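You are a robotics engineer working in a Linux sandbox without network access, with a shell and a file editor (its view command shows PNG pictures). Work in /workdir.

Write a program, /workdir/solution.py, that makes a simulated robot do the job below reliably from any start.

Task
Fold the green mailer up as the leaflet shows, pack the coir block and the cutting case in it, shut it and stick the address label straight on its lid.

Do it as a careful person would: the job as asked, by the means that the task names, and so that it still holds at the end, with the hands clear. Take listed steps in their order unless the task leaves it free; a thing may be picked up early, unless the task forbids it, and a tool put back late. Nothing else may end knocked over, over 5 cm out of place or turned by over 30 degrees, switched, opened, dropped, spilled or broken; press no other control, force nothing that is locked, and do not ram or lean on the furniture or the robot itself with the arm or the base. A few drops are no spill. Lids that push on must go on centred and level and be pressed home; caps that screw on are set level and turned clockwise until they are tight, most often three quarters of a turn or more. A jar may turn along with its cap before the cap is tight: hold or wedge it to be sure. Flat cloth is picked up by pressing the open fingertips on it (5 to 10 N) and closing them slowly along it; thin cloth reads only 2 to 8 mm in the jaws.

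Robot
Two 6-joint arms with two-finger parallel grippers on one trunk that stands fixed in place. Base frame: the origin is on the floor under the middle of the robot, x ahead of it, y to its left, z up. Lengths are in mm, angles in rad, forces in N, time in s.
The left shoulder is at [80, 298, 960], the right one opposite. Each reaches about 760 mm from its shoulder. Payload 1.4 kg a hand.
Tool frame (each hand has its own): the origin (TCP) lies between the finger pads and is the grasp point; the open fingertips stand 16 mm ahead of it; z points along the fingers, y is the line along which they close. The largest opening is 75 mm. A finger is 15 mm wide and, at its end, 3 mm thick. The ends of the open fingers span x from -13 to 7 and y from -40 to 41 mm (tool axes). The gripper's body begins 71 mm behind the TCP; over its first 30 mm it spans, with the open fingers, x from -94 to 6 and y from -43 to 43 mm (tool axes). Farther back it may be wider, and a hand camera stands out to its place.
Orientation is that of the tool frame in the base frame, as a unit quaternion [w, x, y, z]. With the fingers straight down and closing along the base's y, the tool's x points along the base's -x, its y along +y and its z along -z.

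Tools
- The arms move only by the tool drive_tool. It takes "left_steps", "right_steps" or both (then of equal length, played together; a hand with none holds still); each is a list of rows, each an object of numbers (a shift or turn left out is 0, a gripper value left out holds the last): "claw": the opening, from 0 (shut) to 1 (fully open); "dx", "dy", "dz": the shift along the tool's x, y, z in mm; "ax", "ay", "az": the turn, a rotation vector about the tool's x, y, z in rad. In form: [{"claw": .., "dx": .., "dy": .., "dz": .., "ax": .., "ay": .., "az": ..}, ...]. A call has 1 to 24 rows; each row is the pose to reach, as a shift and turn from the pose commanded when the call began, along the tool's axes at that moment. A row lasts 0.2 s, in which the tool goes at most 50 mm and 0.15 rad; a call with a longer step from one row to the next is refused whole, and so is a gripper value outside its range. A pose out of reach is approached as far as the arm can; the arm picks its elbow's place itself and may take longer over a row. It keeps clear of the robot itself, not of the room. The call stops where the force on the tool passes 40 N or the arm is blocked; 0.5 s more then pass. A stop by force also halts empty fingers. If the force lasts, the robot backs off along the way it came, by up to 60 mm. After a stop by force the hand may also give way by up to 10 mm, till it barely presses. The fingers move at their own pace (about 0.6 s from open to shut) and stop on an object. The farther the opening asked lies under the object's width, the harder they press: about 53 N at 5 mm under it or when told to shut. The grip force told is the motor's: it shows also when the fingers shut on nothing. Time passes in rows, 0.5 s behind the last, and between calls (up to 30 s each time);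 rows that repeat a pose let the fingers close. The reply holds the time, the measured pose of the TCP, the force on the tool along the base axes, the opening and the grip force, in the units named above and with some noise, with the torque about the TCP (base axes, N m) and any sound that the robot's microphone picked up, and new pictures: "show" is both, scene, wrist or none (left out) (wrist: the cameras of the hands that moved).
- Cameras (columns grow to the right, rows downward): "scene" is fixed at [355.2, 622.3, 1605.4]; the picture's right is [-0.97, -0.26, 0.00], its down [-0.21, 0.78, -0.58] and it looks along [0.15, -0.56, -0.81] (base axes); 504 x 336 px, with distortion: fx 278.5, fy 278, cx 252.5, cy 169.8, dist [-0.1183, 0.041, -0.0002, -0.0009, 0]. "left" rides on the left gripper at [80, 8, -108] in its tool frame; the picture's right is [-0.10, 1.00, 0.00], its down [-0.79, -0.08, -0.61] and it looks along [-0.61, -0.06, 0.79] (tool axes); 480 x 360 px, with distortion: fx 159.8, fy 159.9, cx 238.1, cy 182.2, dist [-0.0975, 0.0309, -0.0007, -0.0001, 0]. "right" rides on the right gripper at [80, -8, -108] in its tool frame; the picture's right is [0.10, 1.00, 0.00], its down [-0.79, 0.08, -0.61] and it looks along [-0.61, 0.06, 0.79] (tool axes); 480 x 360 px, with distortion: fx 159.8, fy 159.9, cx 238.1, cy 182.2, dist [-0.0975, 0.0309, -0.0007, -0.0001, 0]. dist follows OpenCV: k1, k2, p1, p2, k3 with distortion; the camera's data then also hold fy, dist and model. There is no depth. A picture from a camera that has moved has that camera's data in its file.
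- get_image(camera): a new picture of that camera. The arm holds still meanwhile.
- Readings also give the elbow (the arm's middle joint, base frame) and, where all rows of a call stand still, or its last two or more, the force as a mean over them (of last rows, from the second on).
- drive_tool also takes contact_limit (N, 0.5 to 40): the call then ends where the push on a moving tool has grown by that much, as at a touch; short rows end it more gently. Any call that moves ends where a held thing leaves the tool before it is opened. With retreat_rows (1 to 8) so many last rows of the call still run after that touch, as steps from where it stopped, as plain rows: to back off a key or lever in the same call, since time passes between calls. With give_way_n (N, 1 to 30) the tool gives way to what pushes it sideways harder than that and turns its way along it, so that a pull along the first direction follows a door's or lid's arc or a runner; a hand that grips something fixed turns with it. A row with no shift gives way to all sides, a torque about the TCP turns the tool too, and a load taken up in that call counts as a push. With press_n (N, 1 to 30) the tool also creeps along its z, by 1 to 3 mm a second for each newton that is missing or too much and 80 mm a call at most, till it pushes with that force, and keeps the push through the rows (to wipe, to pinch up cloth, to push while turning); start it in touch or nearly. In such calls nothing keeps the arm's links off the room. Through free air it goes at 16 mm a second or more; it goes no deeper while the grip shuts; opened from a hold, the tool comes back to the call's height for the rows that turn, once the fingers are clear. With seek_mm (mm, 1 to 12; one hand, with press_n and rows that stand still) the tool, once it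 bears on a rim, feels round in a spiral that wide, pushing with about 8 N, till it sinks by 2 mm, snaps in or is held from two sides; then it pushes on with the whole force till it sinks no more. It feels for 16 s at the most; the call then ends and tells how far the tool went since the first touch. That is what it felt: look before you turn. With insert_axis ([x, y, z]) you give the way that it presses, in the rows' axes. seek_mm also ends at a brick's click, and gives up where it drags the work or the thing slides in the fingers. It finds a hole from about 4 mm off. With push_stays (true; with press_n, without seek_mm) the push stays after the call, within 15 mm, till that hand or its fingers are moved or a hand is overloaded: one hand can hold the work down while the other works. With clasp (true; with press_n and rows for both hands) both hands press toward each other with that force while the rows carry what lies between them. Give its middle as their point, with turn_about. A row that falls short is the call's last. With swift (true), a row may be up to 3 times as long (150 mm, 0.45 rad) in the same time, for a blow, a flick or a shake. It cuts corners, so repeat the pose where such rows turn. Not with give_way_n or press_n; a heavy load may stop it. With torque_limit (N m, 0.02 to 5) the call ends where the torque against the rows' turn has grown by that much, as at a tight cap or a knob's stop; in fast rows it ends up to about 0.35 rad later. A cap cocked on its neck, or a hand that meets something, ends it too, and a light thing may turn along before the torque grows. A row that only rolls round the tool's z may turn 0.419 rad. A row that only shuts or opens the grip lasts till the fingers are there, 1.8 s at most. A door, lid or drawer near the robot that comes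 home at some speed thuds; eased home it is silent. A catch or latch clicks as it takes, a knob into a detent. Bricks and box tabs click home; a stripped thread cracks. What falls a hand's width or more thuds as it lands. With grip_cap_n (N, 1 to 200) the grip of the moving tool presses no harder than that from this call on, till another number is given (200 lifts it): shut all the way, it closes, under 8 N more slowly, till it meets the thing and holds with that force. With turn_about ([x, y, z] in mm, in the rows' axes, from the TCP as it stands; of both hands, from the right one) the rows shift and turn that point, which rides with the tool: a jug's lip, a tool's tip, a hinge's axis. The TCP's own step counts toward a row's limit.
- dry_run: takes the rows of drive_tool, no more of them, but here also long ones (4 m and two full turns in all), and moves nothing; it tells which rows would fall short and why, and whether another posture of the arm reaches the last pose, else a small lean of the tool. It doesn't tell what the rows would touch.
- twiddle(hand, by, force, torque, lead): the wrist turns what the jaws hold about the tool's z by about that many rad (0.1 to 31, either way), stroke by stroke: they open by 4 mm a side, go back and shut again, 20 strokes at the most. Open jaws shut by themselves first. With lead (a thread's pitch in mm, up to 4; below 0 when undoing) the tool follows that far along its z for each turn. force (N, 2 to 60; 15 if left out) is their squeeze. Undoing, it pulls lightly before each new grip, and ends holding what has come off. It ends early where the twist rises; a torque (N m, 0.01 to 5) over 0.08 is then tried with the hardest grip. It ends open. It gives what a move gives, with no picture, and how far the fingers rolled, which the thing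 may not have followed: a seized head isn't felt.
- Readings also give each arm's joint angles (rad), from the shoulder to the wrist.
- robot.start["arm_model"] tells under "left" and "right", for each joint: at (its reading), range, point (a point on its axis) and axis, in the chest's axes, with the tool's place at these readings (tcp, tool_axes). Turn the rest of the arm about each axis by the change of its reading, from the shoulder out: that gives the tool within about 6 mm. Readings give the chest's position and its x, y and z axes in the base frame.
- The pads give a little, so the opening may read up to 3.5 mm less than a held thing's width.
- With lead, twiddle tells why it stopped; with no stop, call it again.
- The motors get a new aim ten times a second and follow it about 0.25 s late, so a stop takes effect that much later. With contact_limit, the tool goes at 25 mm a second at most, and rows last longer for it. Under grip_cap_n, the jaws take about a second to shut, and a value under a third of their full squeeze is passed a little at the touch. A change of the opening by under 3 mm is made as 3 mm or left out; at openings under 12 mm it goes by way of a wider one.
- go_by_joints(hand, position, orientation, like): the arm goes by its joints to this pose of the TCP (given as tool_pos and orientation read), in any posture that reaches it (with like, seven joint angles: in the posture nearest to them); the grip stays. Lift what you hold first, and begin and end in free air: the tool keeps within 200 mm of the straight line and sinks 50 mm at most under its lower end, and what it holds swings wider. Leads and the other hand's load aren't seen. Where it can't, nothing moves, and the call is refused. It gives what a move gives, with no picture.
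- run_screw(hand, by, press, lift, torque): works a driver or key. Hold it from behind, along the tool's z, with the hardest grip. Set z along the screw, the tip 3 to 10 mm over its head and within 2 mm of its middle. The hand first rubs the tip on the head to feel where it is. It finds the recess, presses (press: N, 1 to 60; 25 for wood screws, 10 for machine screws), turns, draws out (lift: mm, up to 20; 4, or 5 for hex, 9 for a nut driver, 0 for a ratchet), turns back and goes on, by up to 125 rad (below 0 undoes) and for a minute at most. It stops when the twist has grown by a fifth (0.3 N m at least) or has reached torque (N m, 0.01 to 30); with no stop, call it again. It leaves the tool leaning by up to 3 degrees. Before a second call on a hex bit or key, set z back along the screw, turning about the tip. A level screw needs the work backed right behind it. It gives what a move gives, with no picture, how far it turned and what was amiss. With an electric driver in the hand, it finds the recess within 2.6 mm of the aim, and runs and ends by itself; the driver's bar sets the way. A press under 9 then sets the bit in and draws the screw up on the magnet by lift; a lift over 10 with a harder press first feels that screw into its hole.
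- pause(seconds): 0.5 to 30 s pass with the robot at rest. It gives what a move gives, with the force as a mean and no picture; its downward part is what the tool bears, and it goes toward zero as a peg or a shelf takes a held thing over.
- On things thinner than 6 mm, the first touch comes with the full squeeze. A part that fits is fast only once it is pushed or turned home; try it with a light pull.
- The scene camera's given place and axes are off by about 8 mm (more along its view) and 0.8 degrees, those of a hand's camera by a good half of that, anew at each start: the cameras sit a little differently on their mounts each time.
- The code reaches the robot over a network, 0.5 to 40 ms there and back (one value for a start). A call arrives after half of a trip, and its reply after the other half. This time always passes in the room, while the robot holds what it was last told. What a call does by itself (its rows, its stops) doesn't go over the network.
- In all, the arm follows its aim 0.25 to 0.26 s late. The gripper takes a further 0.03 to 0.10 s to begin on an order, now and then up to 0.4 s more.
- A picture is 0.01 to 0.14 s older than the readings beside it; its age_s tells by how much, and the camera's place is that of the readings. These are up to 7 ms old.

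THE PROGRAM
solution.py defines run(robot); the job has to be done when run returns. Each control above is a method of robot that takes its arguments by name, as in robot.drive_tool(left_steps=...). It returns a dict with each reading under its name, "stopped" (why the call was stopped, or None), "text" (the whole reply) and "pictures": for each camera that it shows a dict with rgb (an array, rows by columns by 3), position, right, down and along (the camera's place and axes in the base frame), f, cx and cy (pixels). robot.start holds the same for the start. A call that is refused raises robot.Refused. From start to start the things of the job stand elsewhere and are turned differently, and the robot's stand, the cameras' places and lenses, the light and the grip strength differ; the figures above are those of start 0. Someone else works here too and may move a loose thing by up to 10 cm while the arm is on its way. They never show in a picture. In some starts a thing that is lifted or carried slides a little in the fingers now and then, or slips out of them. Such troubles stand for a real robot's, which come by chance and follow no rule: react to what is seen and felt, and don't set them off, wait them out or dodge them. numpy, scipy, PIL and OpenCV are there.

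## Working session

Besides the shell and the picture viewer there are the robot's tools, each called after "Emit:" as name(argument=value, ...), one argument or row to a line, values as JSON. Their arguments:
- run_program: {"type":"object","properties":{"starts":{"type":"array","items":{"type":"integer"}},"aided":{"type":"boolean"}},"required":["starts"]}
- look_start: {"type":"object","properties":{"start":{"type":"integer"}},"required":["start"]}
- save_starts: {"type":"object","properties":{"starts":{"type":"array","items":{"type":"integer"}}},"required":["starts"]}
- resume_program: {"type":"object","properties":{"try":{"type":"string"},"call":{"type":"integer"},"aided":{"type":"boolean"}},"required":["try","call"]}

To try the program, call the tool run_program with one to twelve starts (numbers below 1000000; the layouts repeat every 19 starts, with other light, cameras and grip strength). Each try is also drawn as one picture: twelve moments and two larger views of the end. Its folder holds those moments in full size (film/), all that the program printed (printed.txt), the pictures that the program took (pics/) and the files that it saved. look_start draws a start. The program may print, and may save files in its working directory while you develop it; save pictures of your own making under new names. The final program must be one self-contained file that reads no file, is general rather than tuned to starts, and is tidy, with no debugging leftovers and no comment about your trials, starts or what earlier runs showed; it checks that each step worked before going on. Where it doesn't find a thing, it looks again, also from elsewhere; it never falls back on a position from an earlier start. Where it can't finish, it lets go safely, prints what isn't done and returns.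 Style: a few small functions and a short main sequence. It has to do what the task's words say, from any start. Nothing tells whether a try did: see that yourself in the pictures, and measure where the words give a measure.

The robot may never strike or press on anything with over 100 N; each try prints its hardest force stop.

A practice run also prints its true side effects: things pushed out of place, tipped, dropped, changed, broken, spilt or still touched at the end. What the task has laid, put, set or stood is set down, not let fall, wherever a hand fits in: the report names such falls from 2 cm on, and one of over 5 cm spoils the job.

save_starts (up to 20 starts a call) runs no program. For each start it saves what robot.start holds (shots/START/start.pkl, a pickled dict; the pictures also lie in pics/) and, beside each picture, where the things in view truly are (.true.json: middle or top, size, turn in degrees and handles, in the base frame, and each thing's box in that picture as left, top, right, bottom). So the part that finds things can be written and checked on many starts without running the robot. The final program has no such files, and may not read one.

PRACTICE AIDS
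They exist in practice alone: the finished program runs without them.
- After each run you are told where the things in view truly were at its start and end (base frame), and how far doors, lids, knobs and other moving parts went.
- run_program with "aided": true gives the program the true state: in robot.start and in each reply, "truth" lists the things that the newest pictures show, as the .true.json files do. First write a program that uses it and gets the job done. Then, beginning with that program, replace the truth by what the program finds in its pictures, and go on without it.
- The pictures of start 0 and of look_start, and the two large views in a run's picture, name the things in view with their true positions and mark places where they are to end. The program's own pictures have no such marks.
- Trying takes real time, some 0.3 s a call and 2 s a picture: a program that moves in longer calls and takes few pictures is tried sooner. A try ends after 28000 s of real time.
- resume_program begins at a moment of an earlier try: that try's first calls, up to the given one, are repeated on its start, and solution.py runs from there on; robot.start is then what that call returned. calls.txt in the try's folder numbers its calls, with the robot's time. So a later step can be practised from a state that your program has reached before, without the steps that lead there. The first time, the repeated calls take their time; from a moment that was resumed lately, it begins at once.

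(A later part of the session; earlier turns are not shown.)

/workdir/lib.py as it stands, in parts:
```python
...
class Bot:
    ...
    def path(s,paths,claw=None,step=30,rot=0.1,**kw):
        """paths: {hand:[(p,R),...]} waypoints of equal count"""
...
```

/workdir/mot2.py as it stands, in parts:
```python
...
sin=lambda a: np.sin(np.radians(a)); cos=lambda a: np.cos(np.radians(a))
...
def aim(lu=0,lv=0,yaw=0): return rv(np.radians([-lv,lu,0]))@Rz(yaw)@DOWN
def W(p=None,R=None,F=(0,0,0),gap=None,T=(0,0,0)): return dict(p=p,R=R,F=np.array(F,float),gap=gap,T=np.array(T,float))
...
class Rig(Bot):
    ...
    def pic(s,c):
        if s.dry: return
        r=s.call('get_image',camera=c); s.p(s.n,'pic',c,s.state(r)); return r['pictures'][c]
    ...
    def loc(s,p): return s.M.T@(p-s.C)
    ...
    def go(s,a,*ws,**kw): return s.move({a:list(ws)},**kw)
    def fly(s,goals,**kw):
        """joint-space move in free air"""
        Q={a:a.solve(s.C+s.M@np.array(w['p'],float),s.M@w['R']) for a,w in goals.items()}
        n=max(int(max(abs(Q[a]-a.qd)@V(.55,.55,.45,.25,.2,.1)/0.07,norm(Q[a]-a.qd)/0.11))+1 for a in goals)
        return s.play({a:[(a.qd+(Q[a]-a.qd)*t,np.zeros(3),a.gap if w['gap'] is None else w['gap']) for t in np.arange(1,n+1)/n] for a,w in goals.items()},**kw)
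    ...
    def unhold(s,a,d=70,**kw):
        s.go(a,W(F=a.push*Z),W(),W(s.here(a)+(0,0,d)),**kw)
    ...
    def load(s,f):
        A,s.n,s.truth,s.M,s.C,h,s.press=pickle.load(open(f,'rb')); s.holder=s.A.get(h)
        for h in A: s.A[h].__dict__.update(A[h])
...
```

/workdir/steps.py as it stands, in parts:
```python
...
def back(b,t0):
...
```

```bash
cd /workdir && cat > solution.py <<'EOF'
import sys
sys.path.insert(0,'/workdir')
from steps import *
def run(robot):
    b=Rig(robot); b.load('/workdir/runs/064_start0/199.pkl'); L,R=b.L,b.R
    b.M=np.eye(3); b.C=V(530,-239,810)
    b.fly({L:W((-200,400,170),aim(0,0,0))})
    b.M=Rz(-25); Q=aim(-55,0,90); p=V(-23,0,0)
    b.fly({R:W((-30,0,120),aim(-30,0,60),gap=24)}); b.fly({R:W(p-Q[:,2]*50,Q)},tag='pre',show='wrist')
    b.go(R,W(p),step=8,tag='in',show='wrist')
    b.go(R,W(gap=0),W(),tag='shut',show='both')
    for d in((-5,0,5),(-15,0,12),(-35,0,25),(-60,0,50),(-60,0,90)): b.go(R,W(p+d),step=6,tag='lift',show='wrist'); b.p([t for t in b.truth.values() if 'address' in t['name']])
    b.pic('scene')
EOF
./dry.py | cut -c1-160
```

```text
         gap   13 | l [-200  400  170] low 26 mar 9(j3)
         gap   47 | r [-30   0 120] low 214 mar 39(j3)
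pre      gap  120 | r [-64   0  29] low 113 mar 45(j4)
in       gap  123 | r [-23   0   0] low 84 mar 46(j4)
shut     gap  161 | r [-23   0   0] low 84 mar 49(j4)
lift     gap  153 | r [-28   0   5] low 86 mar 48(j4)
lift     gap  138 | r [-38   0  12] low 91 mar 47(j4)
lift     gap  123 | r [-58   0  25] low 99 mar 46(j4)
lift     gap  109 | r [-83   0  50] low 113 mar 44(j4)
lift     gap  104 | r [-83   0  90] low 140 mar 44(j4)
```

```bash
cd /workdir && sed -i 's/W((-200,400,170),aim(0,0,0))/W((-200,560,130),aim(-10,0,0))/' solution.py && ./dry.py | head -2
```

```text
         gap   78 | l [-200  560  130] low 40 mar 19(j4)
         gap   96 | r [-30   0 120] low 214 mar 39(j3)
```

Emit:
resume_program(
  try="064_start0",
  call=199,
  aided=true,
)

```text
start 0: the program ran to its end; ended at 422 s after 12 calls; force stops 0; side effects: swap label is still touched; picture: runs/066_start0/film.png
truly, at the start (base frame, mm): green mailer middle [463.0, 121.0, 736.0], turned -82.0 degrees; coir block middle [461.0, 426.0, 743.0], turned -86.0 degrees; green mailer inside top [467.0, 121.0, 738.0], turned -82.0 degrees; cutting case middle [566.0, 416.0, 743.0], turned 76.0 degrees; address label middle [530.0, -239.0, 810.0], turned -115.0 degrees; green mailer right front ear middle [399.0, -3.0, 736.0], turned to -0.0 degrees (shut 90.0, open 0.0); green mailer front wall middle [383.0, 110.0, 736.0], turned to 0.0 degrees (shut 90.0, open 0.0); green mailer right outer wall middle [480.0, -3.0, 736.0], turned to -0.0 degrees (shut 90.0, open 0.0); green mailer left front ear middle [369.0, 224.0, 736.0], turned to -0.0 degrees (shut 90.0, open 0.0); green mailer right wall top middle [484.0, -36.0, 736.0], turned to -0.0 degrees (shut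 90.0, open 0.0); green mailer right inner wall middle [488.0, -68.0, 736.0], turned to -0.0 degrees (shut 90.0, open 0.0); green mailer left wall top middle [442.0, 278.0, 736.0], turned to -0.0 degrees (shut 90.0, open 0.0); green mailer left inner wall middle [438.0, 310.0, 736.0], turned to -0.0 degrees (shut 90.0, open 0.0); green mailer left outer wall middle [446.0, 245.0, 736.0], turned to -0.0 degrees (shut 90.0, open 0.0); green mailer right back ear middle [557.0, 18.0, 736.0], turned to 0.0 degrees (shut 90.0, open 0.0); green mailer left back ear middle [527.0, 245.0, 736.0], turned to 0.0 degrees (shut 90.0, open 0.0)
truly, at the end (base frame, mm): green mailer middle [488.0, 4.0, 736.0], turned -80.0 degrees; coir block middle [461.0, 426.0, 743.0], turned -86.0 degrees; cutting case middle [566.0, 416.0, 743.0], turned 76.0 degrees; address label middle [452.0, -217.0, 840.0], turned -114.0 degrees; label feeder middle [486.0, -231.0, 786.0], turned -114.0 degrees; green mailer right wall top middle [504.0, -87.0, 796.0], turned to 80.8 degrees (shut 90.0, open 0.0); green mailer right outer wall middle [505.0, -90.0, 766.0], turned to 89.6 degrees (shut 90.0, open 0.0); green mailer right inner wall middle [504.0, -83.0, 768.0], turned to 98.4 degrees (shut 90.0, open 0.0); green mailer front wall middle [437.0, -5.0, 766.0], turned to 89.3 degrees (shut 90.0, open 0.0); green mailer lid middle [488.0, 4.0, 793.0], turned to 91.5 degrees (shut 90.0, open 0.0); green mailer left wall top middle [472.0, 96.0, 796.0], turned to 87.9 degrees (shut 90.0, open 0.0); green mailer left outer wall middle [471.0, 99.0, 766.0], turned to 89.5 degrees (shut 90.0, open 0.0)
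truly, parts that move: green mailer right front ear turns from 90 (shut) to 0 (open) degrees: -0 at the start, -0 to 89.4 on the way, 89.4 at the end; green mailer front wall turns from 90 (shut) to 0 (open) degrees: 0 at the start, 0 to 89.3 on the way, 89.3 at the end; green mailer right outer wall turns from 90 (shut) to 0 (open) degrees: -0 at the start, -0 to 89.6 on the way, 89.6 at the end; green mailer left front ear turns from 90 (shut) to 0 (open) degrees: -0 at the start, -0 to -0 on the way, -0 at the end; green mailer right wall top turns from 90 (shut) to 0 (open) degrees: -0 at the start, -0 to 80.8 on the way, 80.8 at the end; green mailer right inner wall turns from 90 (shut) to 0 (open) degrees: -0 at the start, -0 to 98.4 on the way, 98.4 at the end; green mailer left wall top turns from 90 (shut) to 0 (open) degrees: -0 at the start, -0 to 87.9 on the way, 87.9 at the end; green mailer left inner wall turns from 90 (shut) to 0 (open) degrees: -0 at the start, -0 to 91.4 on the way, 91.4 at the end
```

```bash
cd /workdir && ./ll | grep -v '^ ' | cut -c1-200 ; ./sheet.py last right 4 1.6 261 999 140 60 360 260
```

```text
/workdir/runs/066_start0
203 pre r [-64 0 29] d [-1 0 -2] r [0 0 0] f [-0.5 -0.1 0.5] w 24.1
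204 in r [-23 0 0] d [0 0 0] r [0 0 0] f [-0.4 0.1 0.3] w 24.1
205 shut r [-23 0 0] d [3 2 5] r [0 -1 0] f [-0.7 0.2 -1. ] w 0.7
206 lift r [-28 0 5] d [6 4 1] r [1 -1 0] f [-4.7 -0.6 1.3] w 0.7
[{'name': 'address label', 'centre': [530.0, -240.0, 817.0], 'size': [100.0, 70.0, 0.0], 'yaw': -115.0, 'tilt': 0, 'foot_top_z': [810.0, 824.0]}]
207 lift r [-38 0 12] d [10 2 -4] r [0 0 1] f [-10.6 -1. 5.1] w 0.3
[{'name': 'address label', 'centre': [525.0, -239.0, 817.0], 'size': [100.0, 70.0, 0.0], 'yaw': -113.0, 'tilt': 0, 'foot_top_z': [810.0, 824.0]}]
208 lift r [-58 0 25] d [2 -1 -16] r [0 2 1] f [-8.5 -0.9 7.1] w 0.3
[{'name': 'address label', 'centre': [498.0, -230.0, 818.0], 'size': [100.0, 70.0, 0.0], 'yaw': -113.0, 'tilt': 0, 'foot_top_z': [810.0, 825.0]}]
209 lift r [-83 0 50] d [-12 -6 -39] r [-1 7 1] f [-6.8 -0.7 12. ] w 0.3
[{'name': 'address label', 'centre': [459.0, -218.0, 818.0], 'size': [100.0, 70.0, 0.0], 'yaw': -114.0, 'tilt': 0, 'foot_top_z': [810.0, 826.0]}]
210 lift r [-83 0 90] d [-17 -8 -51] r [-1 9 1] f [-6.5 -0.8 14.6] w 0.3
[{'name': 'address label', 'centre': [452.0, -217.0, 840.0], 'size': [100.0, 70.0, 0.0], 'yaw': -114.0, 'tilt': 14, 'foot_top_z': [826.0, 854.0]}]
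211 pic scene lid:92 | box [488 4 736] 10.0 tilt 0
/workdir/runs/066_start0 9
```

View /workdir/tmp/c.png

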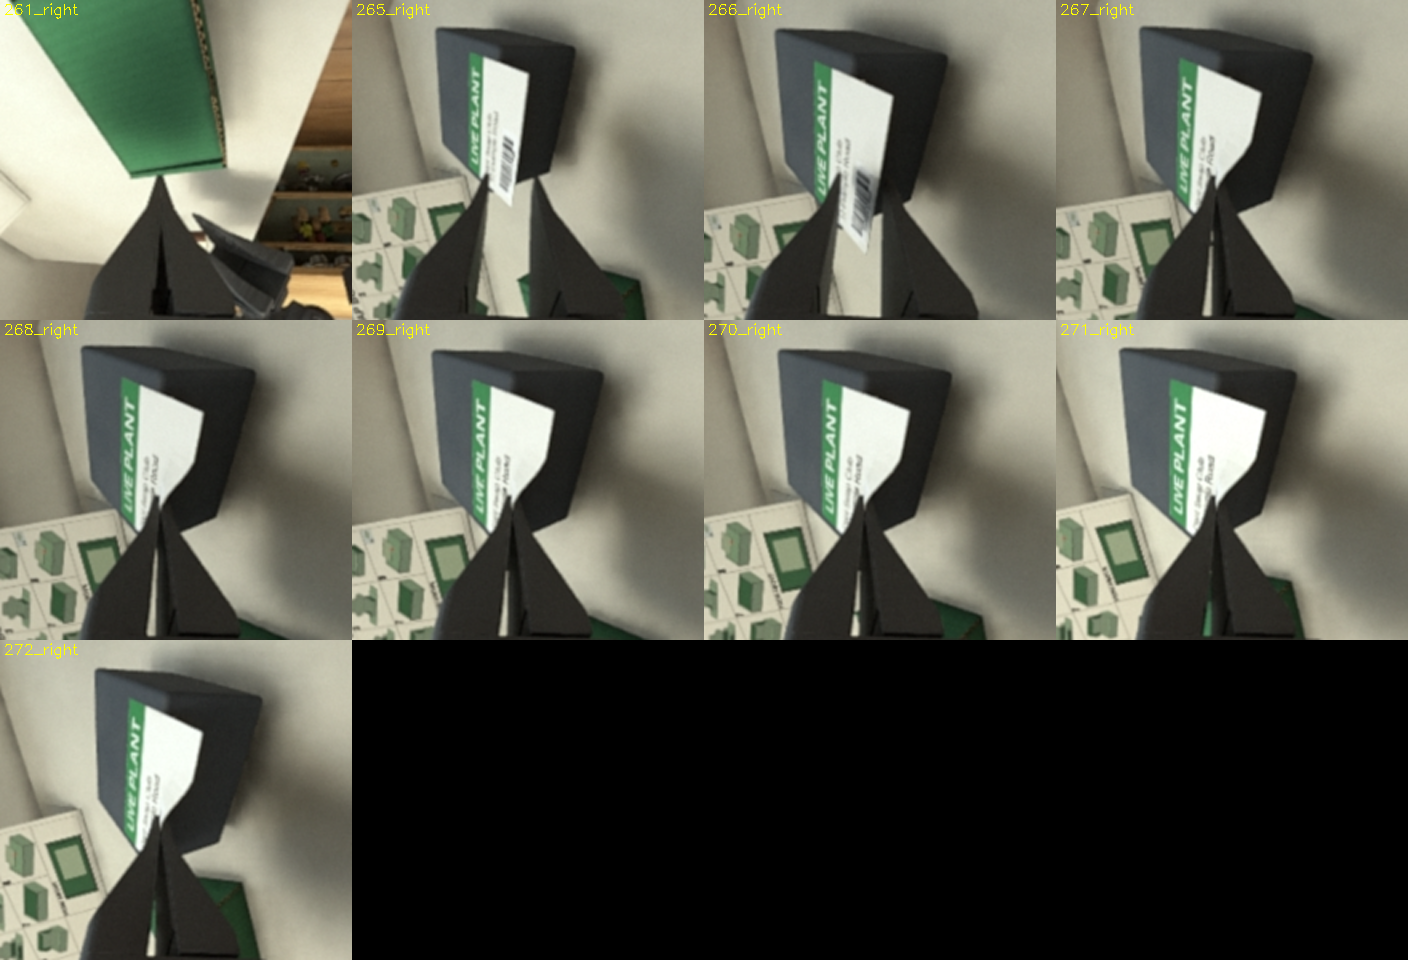

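```bash
cd /workdir
cat > solution.py <<'EOF'
import sys
sys.path.insert(0,'/workdir')
from steps import *
def run(robot):
    b=Rig(robot); b.load('/workdir/runs/066_start0/205.pkl'); L,R=b.L,b.R
    for x in (0,10,20,33,46,60,75):
        l=12+x; b.go(R,W((-11+x-l*cos(80),0,l*sin(80)),aim(-55+min(x,25),0,90)),step=6,tag='peel',show='wrist'); b.p([(t['centre'],t['yaw'],t['tilt'],t['foot_top_z']) for t in b.truth.values() if 'label' in t['name']])
    b.go(R,W((20,0,90),aim(-55,0,90)),show='both',tag='up'); b.p([(t['centre'],t['yaw'],t['tilt'],t['foot_top_z']) for t in b.truth.values() if 'label' in t['name']])
EOF
./dry.py | cut -c1-160
```

```text
peel     gap  295 | r [-13   0  12] low 88 mar 49(j4)
peel     gap  284 | r [-5  0 22] low 104 mar 52(j4)
peel     gap  245 | r [ 3  0 32] low 129 mar 60(j4)
peel     gap  236 | r [14  0 44] low 151 mar 59(j3)
peel     gap  235 | r [25  0 57] low 169 mar 56(j3)
peel     gap  235 | r [36  0 71] low 182 mar 52(j3)
peel     gap  230 | r [49  0 86] low 195 mar 48(j3)
up       gap  241 | r [20  0 90] low 174 mar 52(j4)
```

Emit:
resume_program(
  try="066_start0",
  call=205,
  aided=true,
)

```text
start 0: the program ran to its end; ended at 425 s after 8 calls; force stops 0; side effects: swap label is still touched; picture: runs/067_start0/film.png
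truly, at the start (base frame, mm): green mailer middle [463.0, 121.0, 736.0], turned -82.0 degrees; coir block middle [461.0, 426.0, 743.0], turned -86.0 degrees; green mailer inside top [467.0, 121.0, 738.0], turned -82.0 degrees; cutting case middle [566.0, 416.0, 743.0], turned 76.0 degrees; address label middle [530.0, -239.0, 810.0], turned -115.0 degrees; green mailer right front ear middle [399.0, -3.0, 736.0], turned to -0.0 degrees (shut 90.0, open 0.0); green mailer front wall middle [383.0, 110.0, 736.0], turned to 0.0 degrees (shut 90.0, open 0.0); green mailer right outer wall middle [480.0, -3.0, 736.0], turned to -0.0 degrees (shut 90.0, open 0.0); green mailer left front ear middle [369.0, 224.0, 736.0], turned to -0.0 degrees (shut 90.0, open 0.0); green mailer right wall top middle [484.0, -36.0, 736.0], turned to -0.0 degrees (shut 90.0, open 0.0); green mailer right inner wall middle [488.0, -68.0, 736.0], turned to -0.0 degrees (shut 90.0, open 0.0); green mailer left wall top middle [442.0, 278.0, 736.0], turned to -0.0 degrees (shut 90.0, open 0.0); green mailer left inner wall middle [438.0, 310.0, 736.0], turned to -0.0 degrees (shut 90.0, open 0.0); green mailer left outer wall middle [446.0, 245.0, 736.0], turned to -0.0 degrees (shut 90.0, open 0.0); green mailer right back ear middle [557.0, 18.0, 736.0], turned to 0.0 degrees (shut 90.0, open 0.0); green mailer left back ear middle [527.0, 245.0, 736.0], turned to 0.0 degrees (shut 90.0, open 0.0)
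truly, at the end (base frame, mm): green mailer middle [488.0, 4.0, 736.0], turned -80.0 degrees; coir block middle [461.0, 426.0, 743.0], turned -86.0 degrees; cutting case middle [566.0, 416.0, 743.0], turned 76.0 degrees; address label middle [539.0, -248.0, 830.0], turned -112.0 degrees; label feeder middle [579.0, -265.0, 779.0], turned -112.0 degrees; green mailer right wall top middle [504.0, -87.0, 796.0], turned to 80.8 degrees (shut 90.0, open 0.0); green mailer right outer wall middle [505.0, -90.0, 766.0], turned to 89.6 degrees (shut 90.0, open 0.0); green mailer right inner wall middle [504.0, -83.0, 768.0], turned to 98.4 degrees (shut 90.0, open 0.0); green mailer lid middle [488.0, 4.0, 793.0], turned to 91.5 degrees (shut 90.0, open 0.0); green mailer front wall middle [437.0, -5.0, 766.0], turned to 89.3 degrees (shut 90.0, open 0.0); green mailer left wall top middle [472.0, 96.0, 796.0], turned to 87.9 degrees (shut 90.0, open 0.0); green mailer left outer wall middle [471.0, 99.0, 766.0], turned to 89.5 degrees (shut 90.0, open 0.0); green mailer left inner wall middle [472.0, 92.0, 767.0], turned to 91.4 degrees (shut 90.0, open 0.0)
truly, parts that move: green mailer right front ear turns from 90 (shut) to 0 (open) degrees: -0 at the start, -0 to 89.4 on the way, 89.4 at the end; green mailer front wall turns from 90 (shut) to 0 (open) degrees: 0 at the start, 0 to 89.3 on the way, 89.3 at the end; green mailer right outer wall turns from 90 (shut) to 0 (open) degrees: -0 at the start, -0 to 89.6 on the way, 89.6 at the end; green mailer left front ear turns from 90 (shut) to 0 (open) degrees: -0 at the start, -0 to -0 on the way, -0 at the end; green mailer right wall top turns from 90 (shut) to 0 (open) degrees: -0 at the start, -0 to 80.8 on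 the way, 80.8 at the end; green mailer right inner wall turns from 90 (shut) to 0 (open) degrees: -0 at the start, -0 to 98.4 on the way, 98.4 at the end; green mailer left wall top turns from 90 (shut) to 0 (open) degrees: -0 at the start, -0 to 87.9 on the way, 87.9 at the end; green mailer left inner wall turns from 90 (shut) to 0 (open) degrees: -0 at the start, -0 to 91.4 on the way, 91.4 at the end
```

```bash
cd /workdir && ./ll | grep -v '^ ' | cut -c1-200 ; ./sheet.py last right 4 1.6 261 999 140 60 360 260
```

```text
/workdir/runs/067_start0
206 peel r [-13 0 12] d [-5 1 -5] r [-1 1 1] f [1.8 -0.2 -0.3] w 0.7
[([530.0, -240.0, 817.0], -115.0, 0, [810.0, 825.0]), ([573.0, -259.0, 772.0], -115.0, 0, [735.0, 810.0])]
207 peel r [-5 0 22] d [-12 1 -13] r [0 2 1] f [1.2 -0.7 1.2] w 0.7
[([530.0, -240.0, 819.0], -115.0, 0, [810.0, 828.0]), ([573.0, -259.0, 772.0], -115.0, 0, [735.0, 810.0])]
208 peel r [3 0 32] d [-18 1 -23] r [0 5 1] f [0.5 -1.4 4.5] w 0.7
[([530.0, -241.0, 821.0], -115.0, 0, [810.0, 831.0]), ([573.0, -259.0, 772.0], -115.0, 0, [735.0, 810.0])]
209 peel r [14 0 44] d [-28 0 -33] r [0 7 1] f [1.7 -1.3 6.5] w 0.7
[([530.0, -242.0, 821.0], -115.0, 0, [810.0, 833.0]), ([573.0, -259.0, 772.0], -115.0, 0, [735.0, 810.0])]
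210 peel r [25 0 57] d [-39 -1 -42] r [0 10 1] f [3.3 -1.5 7.8] w 0.0
[([530.0, -242.0, 821.0], -115.0, 0, [810.0, 833.0]), ([573.0, -259.0, 772.0], -115.0, 0, [735.0, 810.0])]
211 peel r [36 0 71] d [-42 -2 -42] r [-1 11 1] f [4.2 -1.4 6.8] w 0.0
[([538.0, -243.0, 831.0], -115.0, 6, [817.0, 845.0]), ([577.0, -261.0, 779.0], -115.0, 6, [735.0, 822.0])]
212 peel r [49 0 86] d [-41 -2 -40] r [-1 11 0] f [4.9 -0.9 5.7] w 0.0
[([550.0, -248.0, 843.0], -115.0, 14, [825.0, 860.0]), ([583.0, -264.0, 786.0], -115.0, 14, [735.0, 837.0])]
213 up r [20 0 90] d [-30 -7 -58] r [-2 11 2] f [0.6 -0.9 10. ] w 0.0
[([539.0, -248.0, 830.0], -112.0, 7, [818.0, 842.0]), ([579.0, -265.0, 779.0], -112.0, 7, [735.0, 823.0])]
/workdir/runs/067_start0 9
```

View /workdir/tmp/c.png

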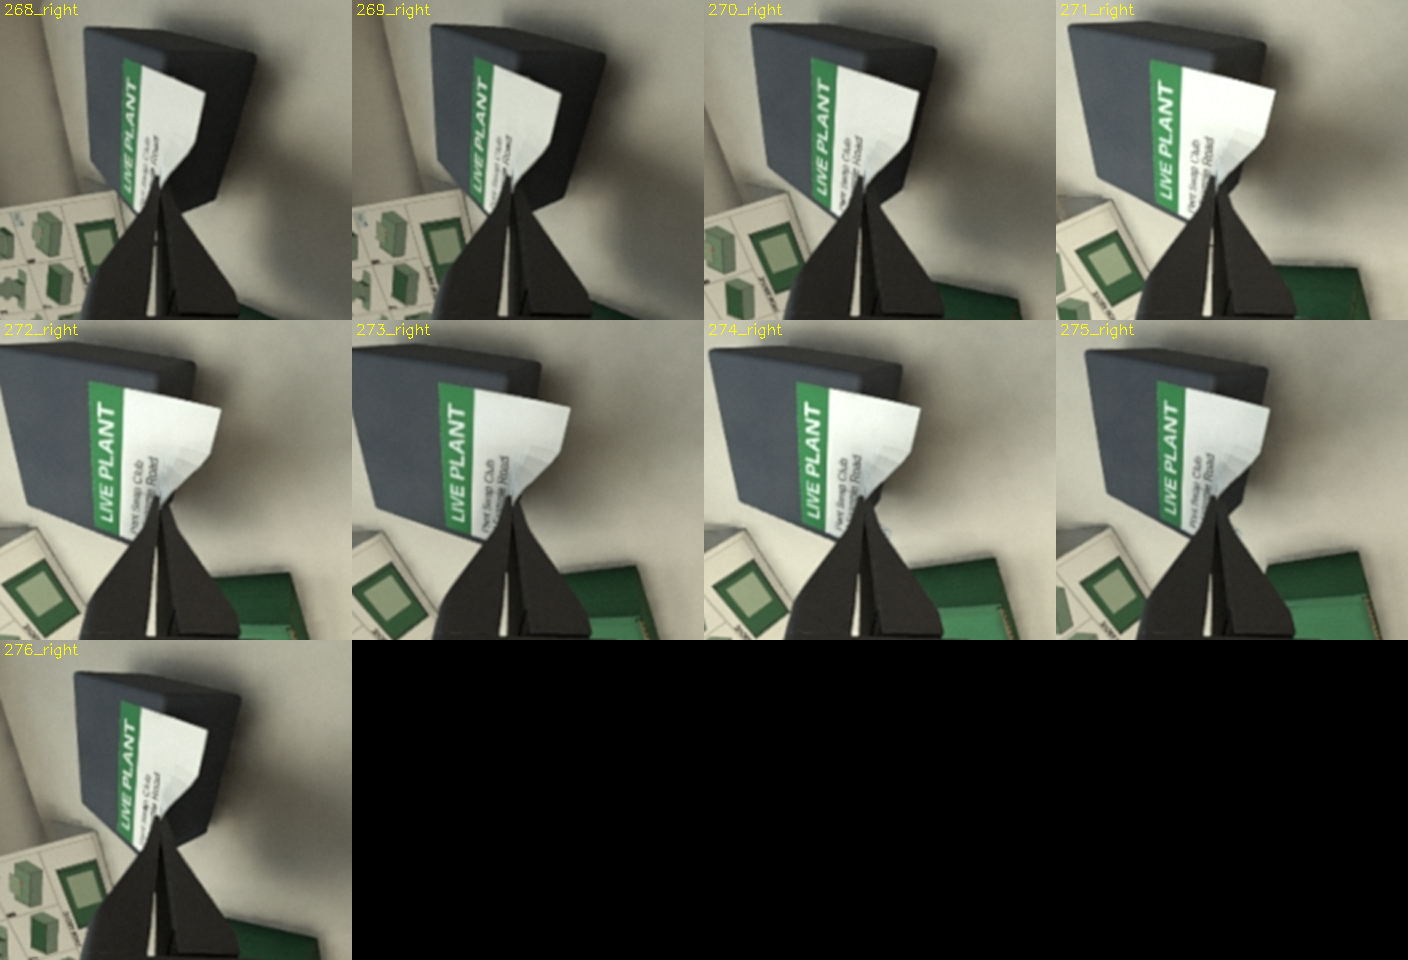

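```bash
cd /workdir && python3 - <<'EOF'
import cv2,numpy as np,glob
a=cv2.imread('runs/067_start0/pics/273_right.png')[80:220,150:300]
b=cv2.imread('runs/065_start0/pics/264_right.png')[50:200,160:320]
c=cv2.imread('runs/065_start0/pics/266_right.png')[60:200,180:300]
f=lambda i: cv2.resize(i,None,fx=640/i.shape[0],fy=640/i.shape[0],interpolation=cv2.INTER_CUBIC)
g=lambda i: (255*(i/255.)**0.6).astype(np.uint8)
cv2.imwrite('tmp/c.png',np.hstack([f(a),f(g(b)),f(g(c))]))
EOF
ls runs/067_start0 runs/067_start0/film; cat runs/067_start0/printed.txt | head
```

```text
runs/067_start0:
206.pkl
207.pkl
208.pkl
209.pkl
210.pkl
211.pkl
212.pkl
213.pkl
calls.txt
film
film.png
log.txt
pics
printed.txt
solution.py

runs/067_start0/film:
00_396s.png
01_396s.png
02_415s.png
03_415s.png
04_415s.png
05_415s.png
06_425s.png
07_425s.png
08_425s.png
09_425s.png
10_425s.png
11_425s.png
```

View /workdir/tmp/c.png

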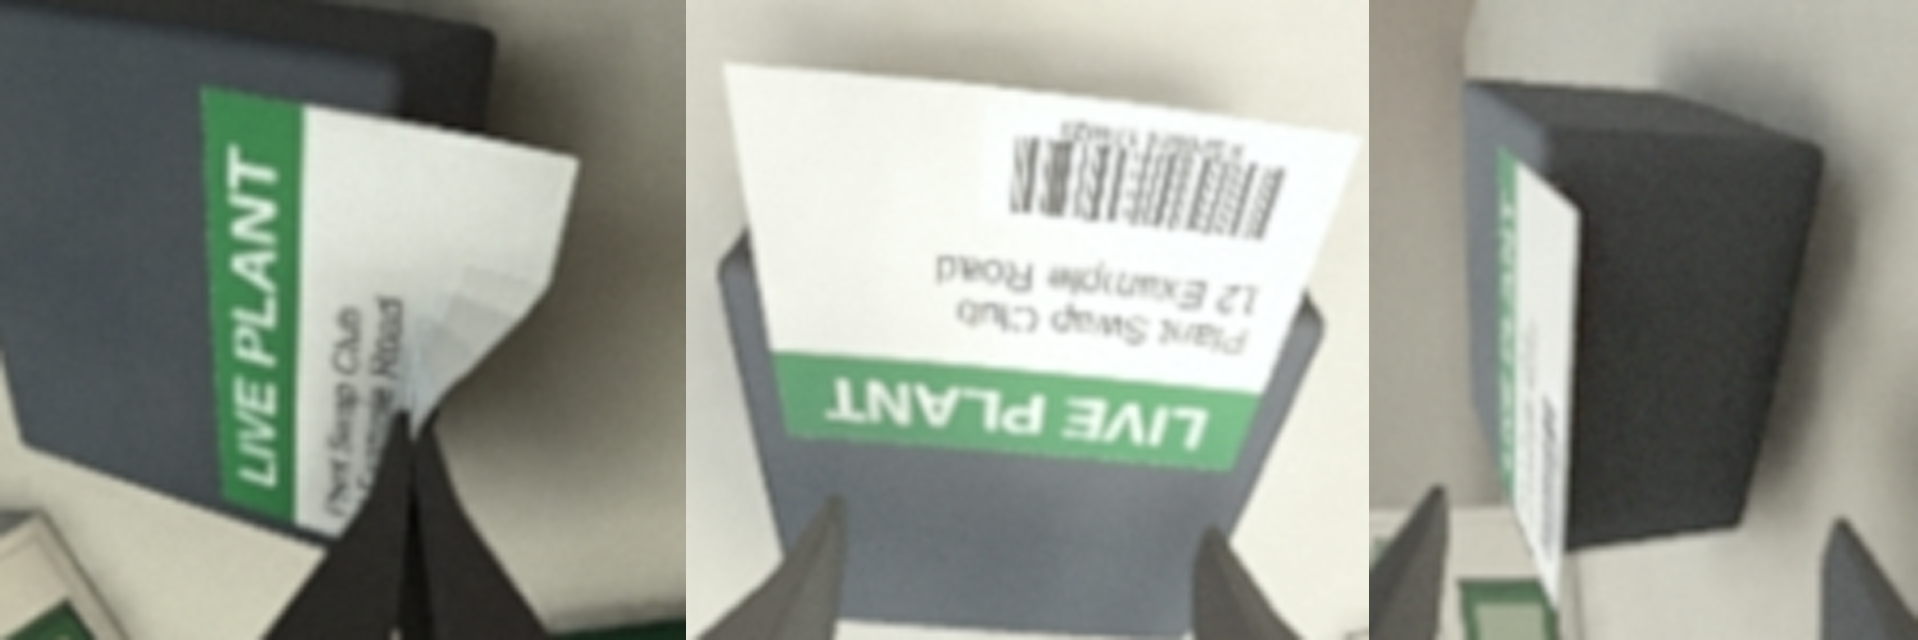

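View /workdir/runs/067_start0/film.png

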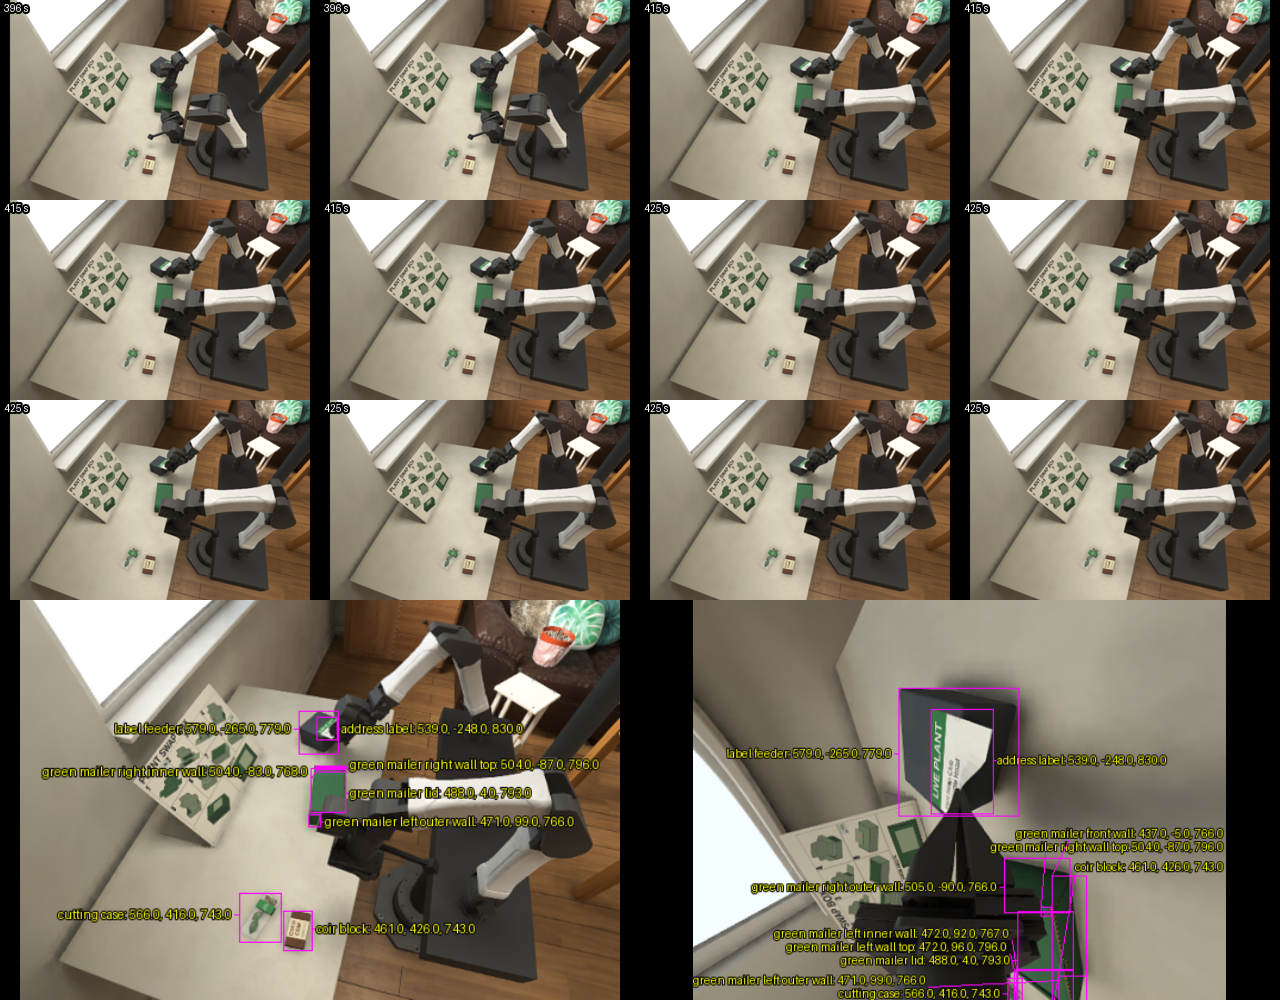

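```bash
cd /workdir
cat > solution.py <<'EOF'
import sys
sys.path.insert(0,'/workdir')
from steps import *
def tell(b): b.p([(t['centre'],t['yaw'],t['tilt'],t['foot_top_z']) for t in b.truth.values() if 'label' in t['name']])
def run(robot):
    b=Rig(robot); b.load('/workdir/runs/066_start0/203.pkl'); L,R=b.L,b.R
    Q=aim(-75,0,90); p=V(-20,-41,0)
    b.go(R,W(p-Q[:,2]*50,Q,gap=20),W(p),step=10,tag='in',show='wrist')
    b.go(R,W(gap=0),W(),tag='shut',show='wrist'); tell(b)
    for d in((0,0,5),(2,0,11),(6,0,18),(10,3,26),(14,6,36),(18,10,48)): b.go(R,W(p+d),step=4,tag='lift',show='wrist'); tell(b)
EOF
./dry.py | cut -c1-160 | head -3
```

```text
in       gap  225 | r [-20 -41   0] low 53 mar 15(j3)
shut     gap  275 | r [-20 -41   0] low 53 mar 15(j3)
lift     gap  273 | r [-20 -41   5] low 56 mar 15(j3)
```

Emit:
resume_program(
  try="066_start0",
  call=203,
  aided=true,
)

```text
start 0: the program ran to its end; ended at 422 s after 8 calls; force stops 0; side effects: swap label is still touched; picture: runs/068_start0/film.png
truly, at the start (base frame, mm): green mailer middle [463.0, 121.0, 736.0], turned -82.0 degrees; coir block middle [461.0, 426.0, 743.0], turned -86.0 degrees; green mailer inside top [467.0, 121.0, 738.0], turned -82.0 degrees; cutting case middle [566.0, 416.0, 743.0], turned 76.0 degrees; address label middle [530.0, -239.0, 810.0], turned -115.0 degrees; green mailer right front ear middle [399.0, -3.0, 736.0], turned to -0.0 degrees (shut 90.0, open 0.0); green mailer front wall middle [383.0, 110.0, 736.0], turned to 0.0 degrees (shut 90.0, open 0.0); green mailer right outer wall middle [480.0, -3.0, 736.0], turned to -0.0 degrees (shut 90.0, open 0.0); green mailer left front ear middle [369.0, 224.0, 736.0], turned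 to -0.0 degrees (shut 90.0, open 0.0); green mailer right wall top middle [484.0, -36.0, 736.0], turned to -0.0 degrees (shut 90.0, open 0.0); green mailer right inner wall middle [488.0, -68.0, 736.0], turned to -0.0 degrees (shut 90.0, open 0.0); green mailer left wall top middle [442.0, 278.0, 736.0], turned to -0.0 degrees (shut 90.0, open 0.0); green mailer left inner wall middle [438.0, 310.0, 736.0], turned to -0.0 degrees (shut 90.0, open 0.0); green mailer left outer wall middle [446.0, 245.0, 736.0], turned to -0.0 degrees (shut 90.0, open 0.0); green mailer right back ear middle [557.0, 18.0, 736.0], turned to 0.0 degrees (shut 90.0, open 0.0); green mailer left back ear middle [527.0, 245.0, 736.0], turned to 0.0 degrees (shut 90.0, open 0.0)
truly, at the end (base frame, mm): green mailer middle [488.0, 4.0, 736.0], turned -80.0 degrees; coir block middle [461.0, 426.0, 743.0], turned -86.0 degrees; cutting case middle [566.0, 416.0, 743.0], turned 76.0 degrees; address label middle [547.0, -237.0, 846.0], turned -113.0 degrees; label feeder middle [573.0, -259.0, 772.0], turned -115.0 degrees; green mailer right wall top middle [504.0, -87.0, 796.0], turned to 80.8 degrees (shut 90.0, open 0.0); green mailer right outer wall middle [505.0, -90.0, 766.0], turned to 89.6 degrees (shut 90.0, open 0.0); green mailer right inner wall middle [504.0, -83.0, 768.0], turned to 98.4 degrees (shut 90.0, open 0.0); green mailer lid middle [488.0, 4.0, 793.0], turned to 91.5 degrees (shut 90.0, open 0.0); green mailer front wall middle [437.0, -5.0, 766.0], turned to 89.3 degrees (shut 90.0, open 0.0); green mailer left wall top middle [472.0, 96.0, 796.0], turned to 87.9 degrees (shut 90.0, open 0.0); green mailer left outer wall middle [471.0, 99.0, 766.0], turned to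 89.5 degrees (shut 90.0, open 0.0)
truly, parts that move: green mailer right front ear turns from 90 (shut) to 0 (open) degrees: -0 at the start, -0 to 89.4 on the way, 89.4 at the end; green mailer front wall turns from 90 (shut) to 0 (open) degrees: 0 at the start, 0 to 89.3 on the way, 89.3 at the end; green mailer right outer wall turns from 90 (shut) to 0 (open) degrees: -0 at the start, -0 to 89.6 on the way, 89.6 at the end; green mailer left front ear turns from 90 (shut) to 0 (open) degrees: -0 at the start, -0 to -0 on the way, -0 at the end; green mailer right wall top turns from 90 (shut) to 0 (open) degrees: -0 at the start, -0 to 80.8 on the way, 80.8 at the end; green mailer right inner wall turns from 90 (shut) to 0 (open) degrees: -0 at the start, -0 to 98.4 on the way, 98.4 at the end; green mailer left wall top turns from 90 (shut) to 0 (open) degrees: -0 at the start, -0 to 87.9 on the way, 87.9 at the end; green mailer left inner wall turns from 90 (shut) to 0 (open) degrees: -0 at the start, -0 to 91.4 on the way, 91.4 at the end
```

```bash
cd /workdir && ./ll | grep -v '^ ' | cut -c1-200 ; ./sheet.py last right 4 2.2 266 999 170 90 330 270
```

```text
/workdir/runs/068_start0
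204 in r [-20 -41 0] d [0 -1 -1] r [0 0 0] f [-0.6 -0.1 -0.3] w 21.1
205 shut r [-20 -41 0] d [1 0 2] r [0 -1 0] f [-0.1 -0.2 -1.7] w 0.0
[([530.0, -239.0, 813.0], -115.0, 0, [810.0, 816.0]), ([573.0, -259.0, 772.0], -115.0, 0, [735.0, 810.0])]
206 lift r [-20 -41 5] d [1 0 -2] r [-1 0 0] f [-1.3 -0.2 0.3] w 0.3
[([530.0, -239.0, 813.0], -115.0, 0, [810.0, 817.0]), ([573.0, -259.0, 772.0], -115.0, 0, [735.0, 810.0])]
207 lift r [-18 -41 11] d [-1 0 -7] r [-1 1 1] f [-1.2 -0.4 1. ] w 0.0
[([530.0, -239.0, 814.0], -115.0, 0, [810.0, 818.0]), ([573.0, -259.0, 772.0], -115.0, 0, [735.0, 810.0])]
208 lift r [-14 -41 18] d [1 0 0] r [0 0 0] f [-0.9 -0.2 0.6] w 0.0
[([534.0, -241.0, 821.0], -115.0, 18, [810.0, 833.0]), ([573.0, -259.0, 772.0], -115.0, 0, [735.0, 810.0])]
209 lift r [-10 -38 26] d [1 1 0] r [0 0 0] f [-0.8 -0.2 -0. ] w 0.0
[([538.0, -240.0, 826.0], -113.0, 21, [810.0, 841.0]), ([573.0, -259.0, 772.0], -115.0, 0, [735.0, 810.0])]
210 lift r [-6 -35 36] d [1 0 -1] r [0 0 0] f [-0.9 -0.3 -0.1] w 0.0
[([542.0, -239.0, 833.0], -113.0, 21, [816.0, 850.0]), ([573.0, -259.0, 772.0], -115.0, 0, [735.0, 810.0])]
211 lift r [-2 -31 48] d [1 1 0] r [0 0 0] f [-0.9 -0.3 -0.2] w 0.0
[([547.0, -237.0, 846.0], -113.0, 20, [830.0, 863.0]), ([573.0, -259.0, 772.0], -115.0, 0, [735.0, 810.0])]
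/workdir/runs/068_start0 8
```

View /workdir/tmp/c.png

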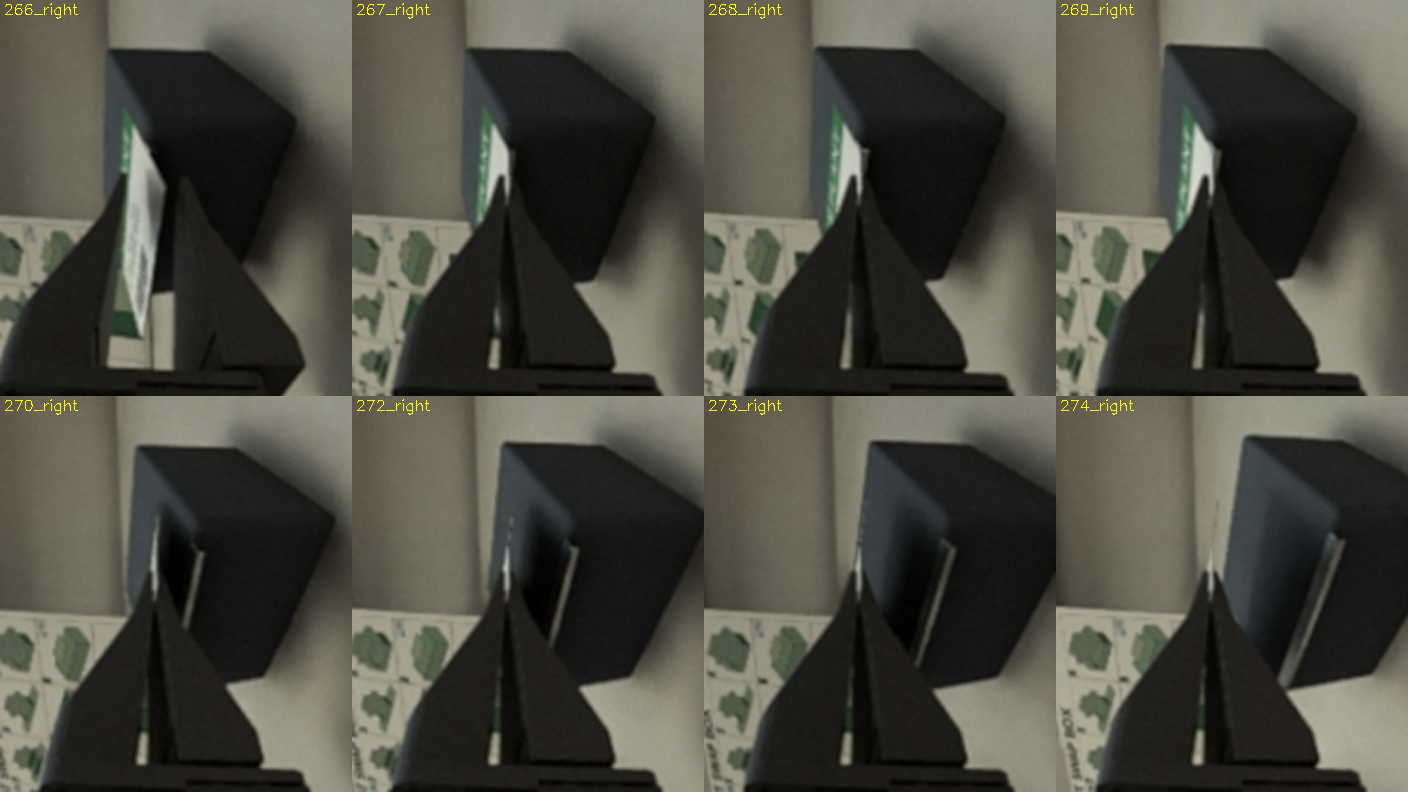

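```bash
cd /workdir
cat > solution.py <<'EOF'
import sys
sys.path.insert(0,'/workdir')
from steps import *
def tell(b): b.p([(b.loc(V(*t['centre'])),t['yaw'],t['tilt'],t['foot_top_z']) for t in b.truth.values() if 'address' in t['name']])
def run(robot):
    b=Rig(robot); b.load('/workdir/runs/068_start0/211.pkl'); L,R=b.L,b.R
    b.ang=dict(front=88,back=90,lid=91,flap=88,Lwing=100,Rwing=100,**{s+k:90 for s in 'LR' for k in('outer','top','inner','fear','bear')}); b.skip=()
    b.go(R,W((-10,-20,70))); b.M=Rz(10); b.C=V(488,4,735)
    Q=aim(-77,0,90); p=V(-19,-41,0); H=aim(-10,25,-70)
    b.go(R,W(p+Z*120,Q),W(p+Z*90),tag='over',show='wrist'); tell(b)
    b.fly({L:W((15,10,150),H,gap=0)},tag='look',show='wrist'); tell(b)
    for z in (80,72,66): b.go(R,W(p+Z*z),step=4,tag='down'); b.pic('left'); tell(b)
    b.go(L,W((15,0,85)),W((15,0,66)),W(F=-Z*8),tag='press',show='wrist'); tell(b)
    b.go(R,W(p+Z*68,gap=8),W(),tag='open',show='wrist'); b.pic('left'); tell(b)
    for d in (10,25,50): b.go(R,W(p+Z*68-Q[:,2]*d),step=5,tag='out',show='wrist'); b.pic('left'); tell(b)
    b.unhold(L,60,tag='up',show='wrist'); tell(b)
EOF
./dry.py | cut -c1-160
```

```text
         gap  266 | r [-10 -20  70] low 112 mar 30(j3) near -5 fin+/front
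over     gap   97 | r [-19 -41  90] low 65 mar 14(j3)
look     gap   48 | l [ 15  10 150] low 204 mar 30(j3)
down     gap   51 | r [-19 -41  80] low 55 mar 12(j3)
down     gap   58 | r [-19 -41  72] low 47 mar 11(j3) near 8 fin+/front
down     gap   62 | r [-19 -41  66] low 41 mar 10(j3) near 2 fin+/front
press    gap   28 | l [15  0 66] low 120 mar 47(j3) near 1 tip+/lid
open     gap   26 | r [-19 -41  68] low 43 mar 10(j3) near 0 fin+/front
out      gap   29 | r [-29 -41  70] low 45 mar 9(j3) near 2 tip+/lid
out      gap   35 | r [-43 -41  74] low 47 mar 8(j3) near 5 tip+/lid
out      gap   44 | r [-68 -41  79] low 50 mar 7(j3) near 7 tip+/front
up       gap   53 | l [ 15   0 126] low 120 mar 47(j3) near 1 tip+/lid
```

Emit:
resume_program(
  try="068_start0",
  call=211,
  aided=true,
)

```text
start 0: the program crashed; ended at 439 s after 17 calls; force stops 0; side effects: swap label is still touched; picture: runs/069_start0/film.png
truly, at the start (base frame, mm): green mailer middle [463.0, 121.0, 736.0], turned -82.0 degrees; coir block middle [461.0, 426.0, 743.0], turned -86.0 degrees; green mailer inside top [467.0, 121.0, 738.0], turned -82.0 degrees; cutting case middle [566.0, 416.0, 743.0], turned 76.0 degrees; address label middle [530.0, -239.0, 810.0], turned -115.0 degrees; green mailer right front ear middle [399.0, -3.0, 736.0], turned to -0.0 degrees (shut 90.0, open 0.0); green mailer front wall middle [383.0, 110.0, 736.0], turned to 0.0 degrees (shut 90.0, open 0.0); green mailer right outer wall middle [480.0, -3.0, 736.0], turned to -0.0 degrees (shut 90.0, open 0.0); green mailer left front ear middle [369.0, 224.0, 736.0], turned to -0.0 degrees (shut 90.0, open 0.0); green mailer right wall top middle [484.0, -36.0, 736.0],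 turned to -0.0 degrees (shut 90.0, open 0.0); green mailer right inner wall middle [488.0, -68.0, 736.0], turned to -0.0 degrees (shut 90.0, open 0.0); green mailer left wall top middle [442.0, 278.0, 736.0], turned to -0.0 degrees (shut 90.0, open 0.0); green mailer left inner wall middle [438.0, 310.0, 736.0], turned to -0.0 degrees (shut 90.0, open 0.0); green mailer left outer wall middle [446.0, 245.0, 736.0], turned to -0.0 degrees (shut 90.0, open 0.0); green mailer right back ear middle [557.0, 18.0, 736.0], turned to 0.0 degrees (shut 90.0, open 0.0); green mailer left back ear middle [527.0, 245.0, 736.0], turned to 0.0 degrees (shut 90.0, open 0.0)
truly, at the end (base frame, mm): green mailer middle [488.0, 4.0, 736.0], turned -80.0 degrees; coir block middle [461.0, 426.0, 743.0], turned -86.0 degrees; cutting case middle [566.0, 416.0, 743.0], turned 76.0 degrees; address label middle [491.0, 0.0, 797.0], turned -81.0 degrees; green mailer lid middle [489.0, 4.0, 793.0], turned to 91.5 degrees (shut 90.0, open 0.0); green mailer back wall middle [538.0, 13.0, 766.0], turned to 91.2 degrees (shut 90.0, open 0.0); green mailer front wall middle [437.0, -5.0, 766.0], turned to 89.3 degrees (shut 90.0, open 0.0); green mailer tuck flap middle [440.0, -4.0, 765.0], turned to 88.0 degrees (shut 90.0, open 0.0); green mailer left lid wing middle [475.0, 83.0, 772.0], turned to 103.3 degrees (shut 90.0, open 0.0); green mailer right front ear middle [476.0, -92.0, 765.0], turned to 89.4 degrees (shut 90.0, open 0.0); green mailer left wall top middle [472.0, 96.0, 796.0], turned to 87.8 degrees (shut 90.0, open 0.0); green mailer left inner wall middle [472.0, 92.0, 767.0], turned to 91.5 degrees (shut 90.0, open 0.0); green mailer right wall top middle [505.0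, -87.0, 796.0], turned to 80.8 degrees (shut 90.0, open 0.0); green mailer left outer wall middle [471.0, 99.0, 766.0], turned to 89.5 degrees (shut 90.0, open 0.0); green mailer right inner wall middle [504.0, -83.0, 768.0], turned to 98.4 degrees (shut 90.0, open 0.0); green mailer right outer wall middle [505.0, -90.0, 766.0], turned to 89.6 degrees (shut 90.0, open 0.0)
truly, parts that move: green mailer right front ear turns from 90 (shut) to 0 (open) degrees: -0 at the start, -0 to 89.4 on the way, 89.4 at the end; green mailer front wall turns from 90 (shut) to 0 (open) degrees: 0 at the start, 0 to 89.3 on the way, 89.3 at the end; green mailer right outer wall turns from 90 (shut) to 0 (open) degrees: -0 at the start, -0 to 89.6 on the way, 89.6 at the end; green mailer left front ear turns from 90 (shut) to 0 (open) degrees: -0 at the start, -0 to 89.4 on the way, 89.4 at the end; green mailer right wall top turns from 90 (shut) to 0 (open) degrees: -0 at the start, -0 to 80.8 on the way, 80.8 at the end; green mailer right inner wall turns from 90 (shut) to 0 (open) degrees: -0 at the start, -0 to 98.4 on the way, 98.4 at the end; green mailer left wall top turns from 90 (shut) to 0 (open) degrees: -0 at the start, -0 to 87.9 on the way, 87.8 at the end; green mailer left inner wall turns from 90 (shut) to 0 (open) degrees: -0 at the start, -0 to 91.5 on the way, 91.5 at the end
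Traceback (most recent call last):
  File "solution.py", line 15, in run
    for d in (10,25,50): b.go(R,W(p+Z*68-Q[:,2]*d),step=5,tag='out',show='wrist'); b.pic('left'); tell(b)
                         ~~~~^^^^^^^^^^^^^^^^^^^^^^^^^^^^^^^^^^^^^^^^^^^^^^^^^^^^
  File "/workdir/mot2.py", line 105, in go
    def go(s,a,*ws,**kw): return s.move({a:list(ws)},**kw)
                                 ~~~~~~^^^^^^^^^^^^^^^^^^^
  File "/workdir/mot2.py", line 104, in move
    return s.play(qs,**kw)
           ~~~~~~^^^^^^^^^
  File "/workdir/mot2.py", line 77, in play
    if 'out of reach' in r['text']: raise RuntimeError('reach')
                                    ^^^^^^^^^^^^^^^^^^^^^^^^^^^
RuntimeError: reach
```

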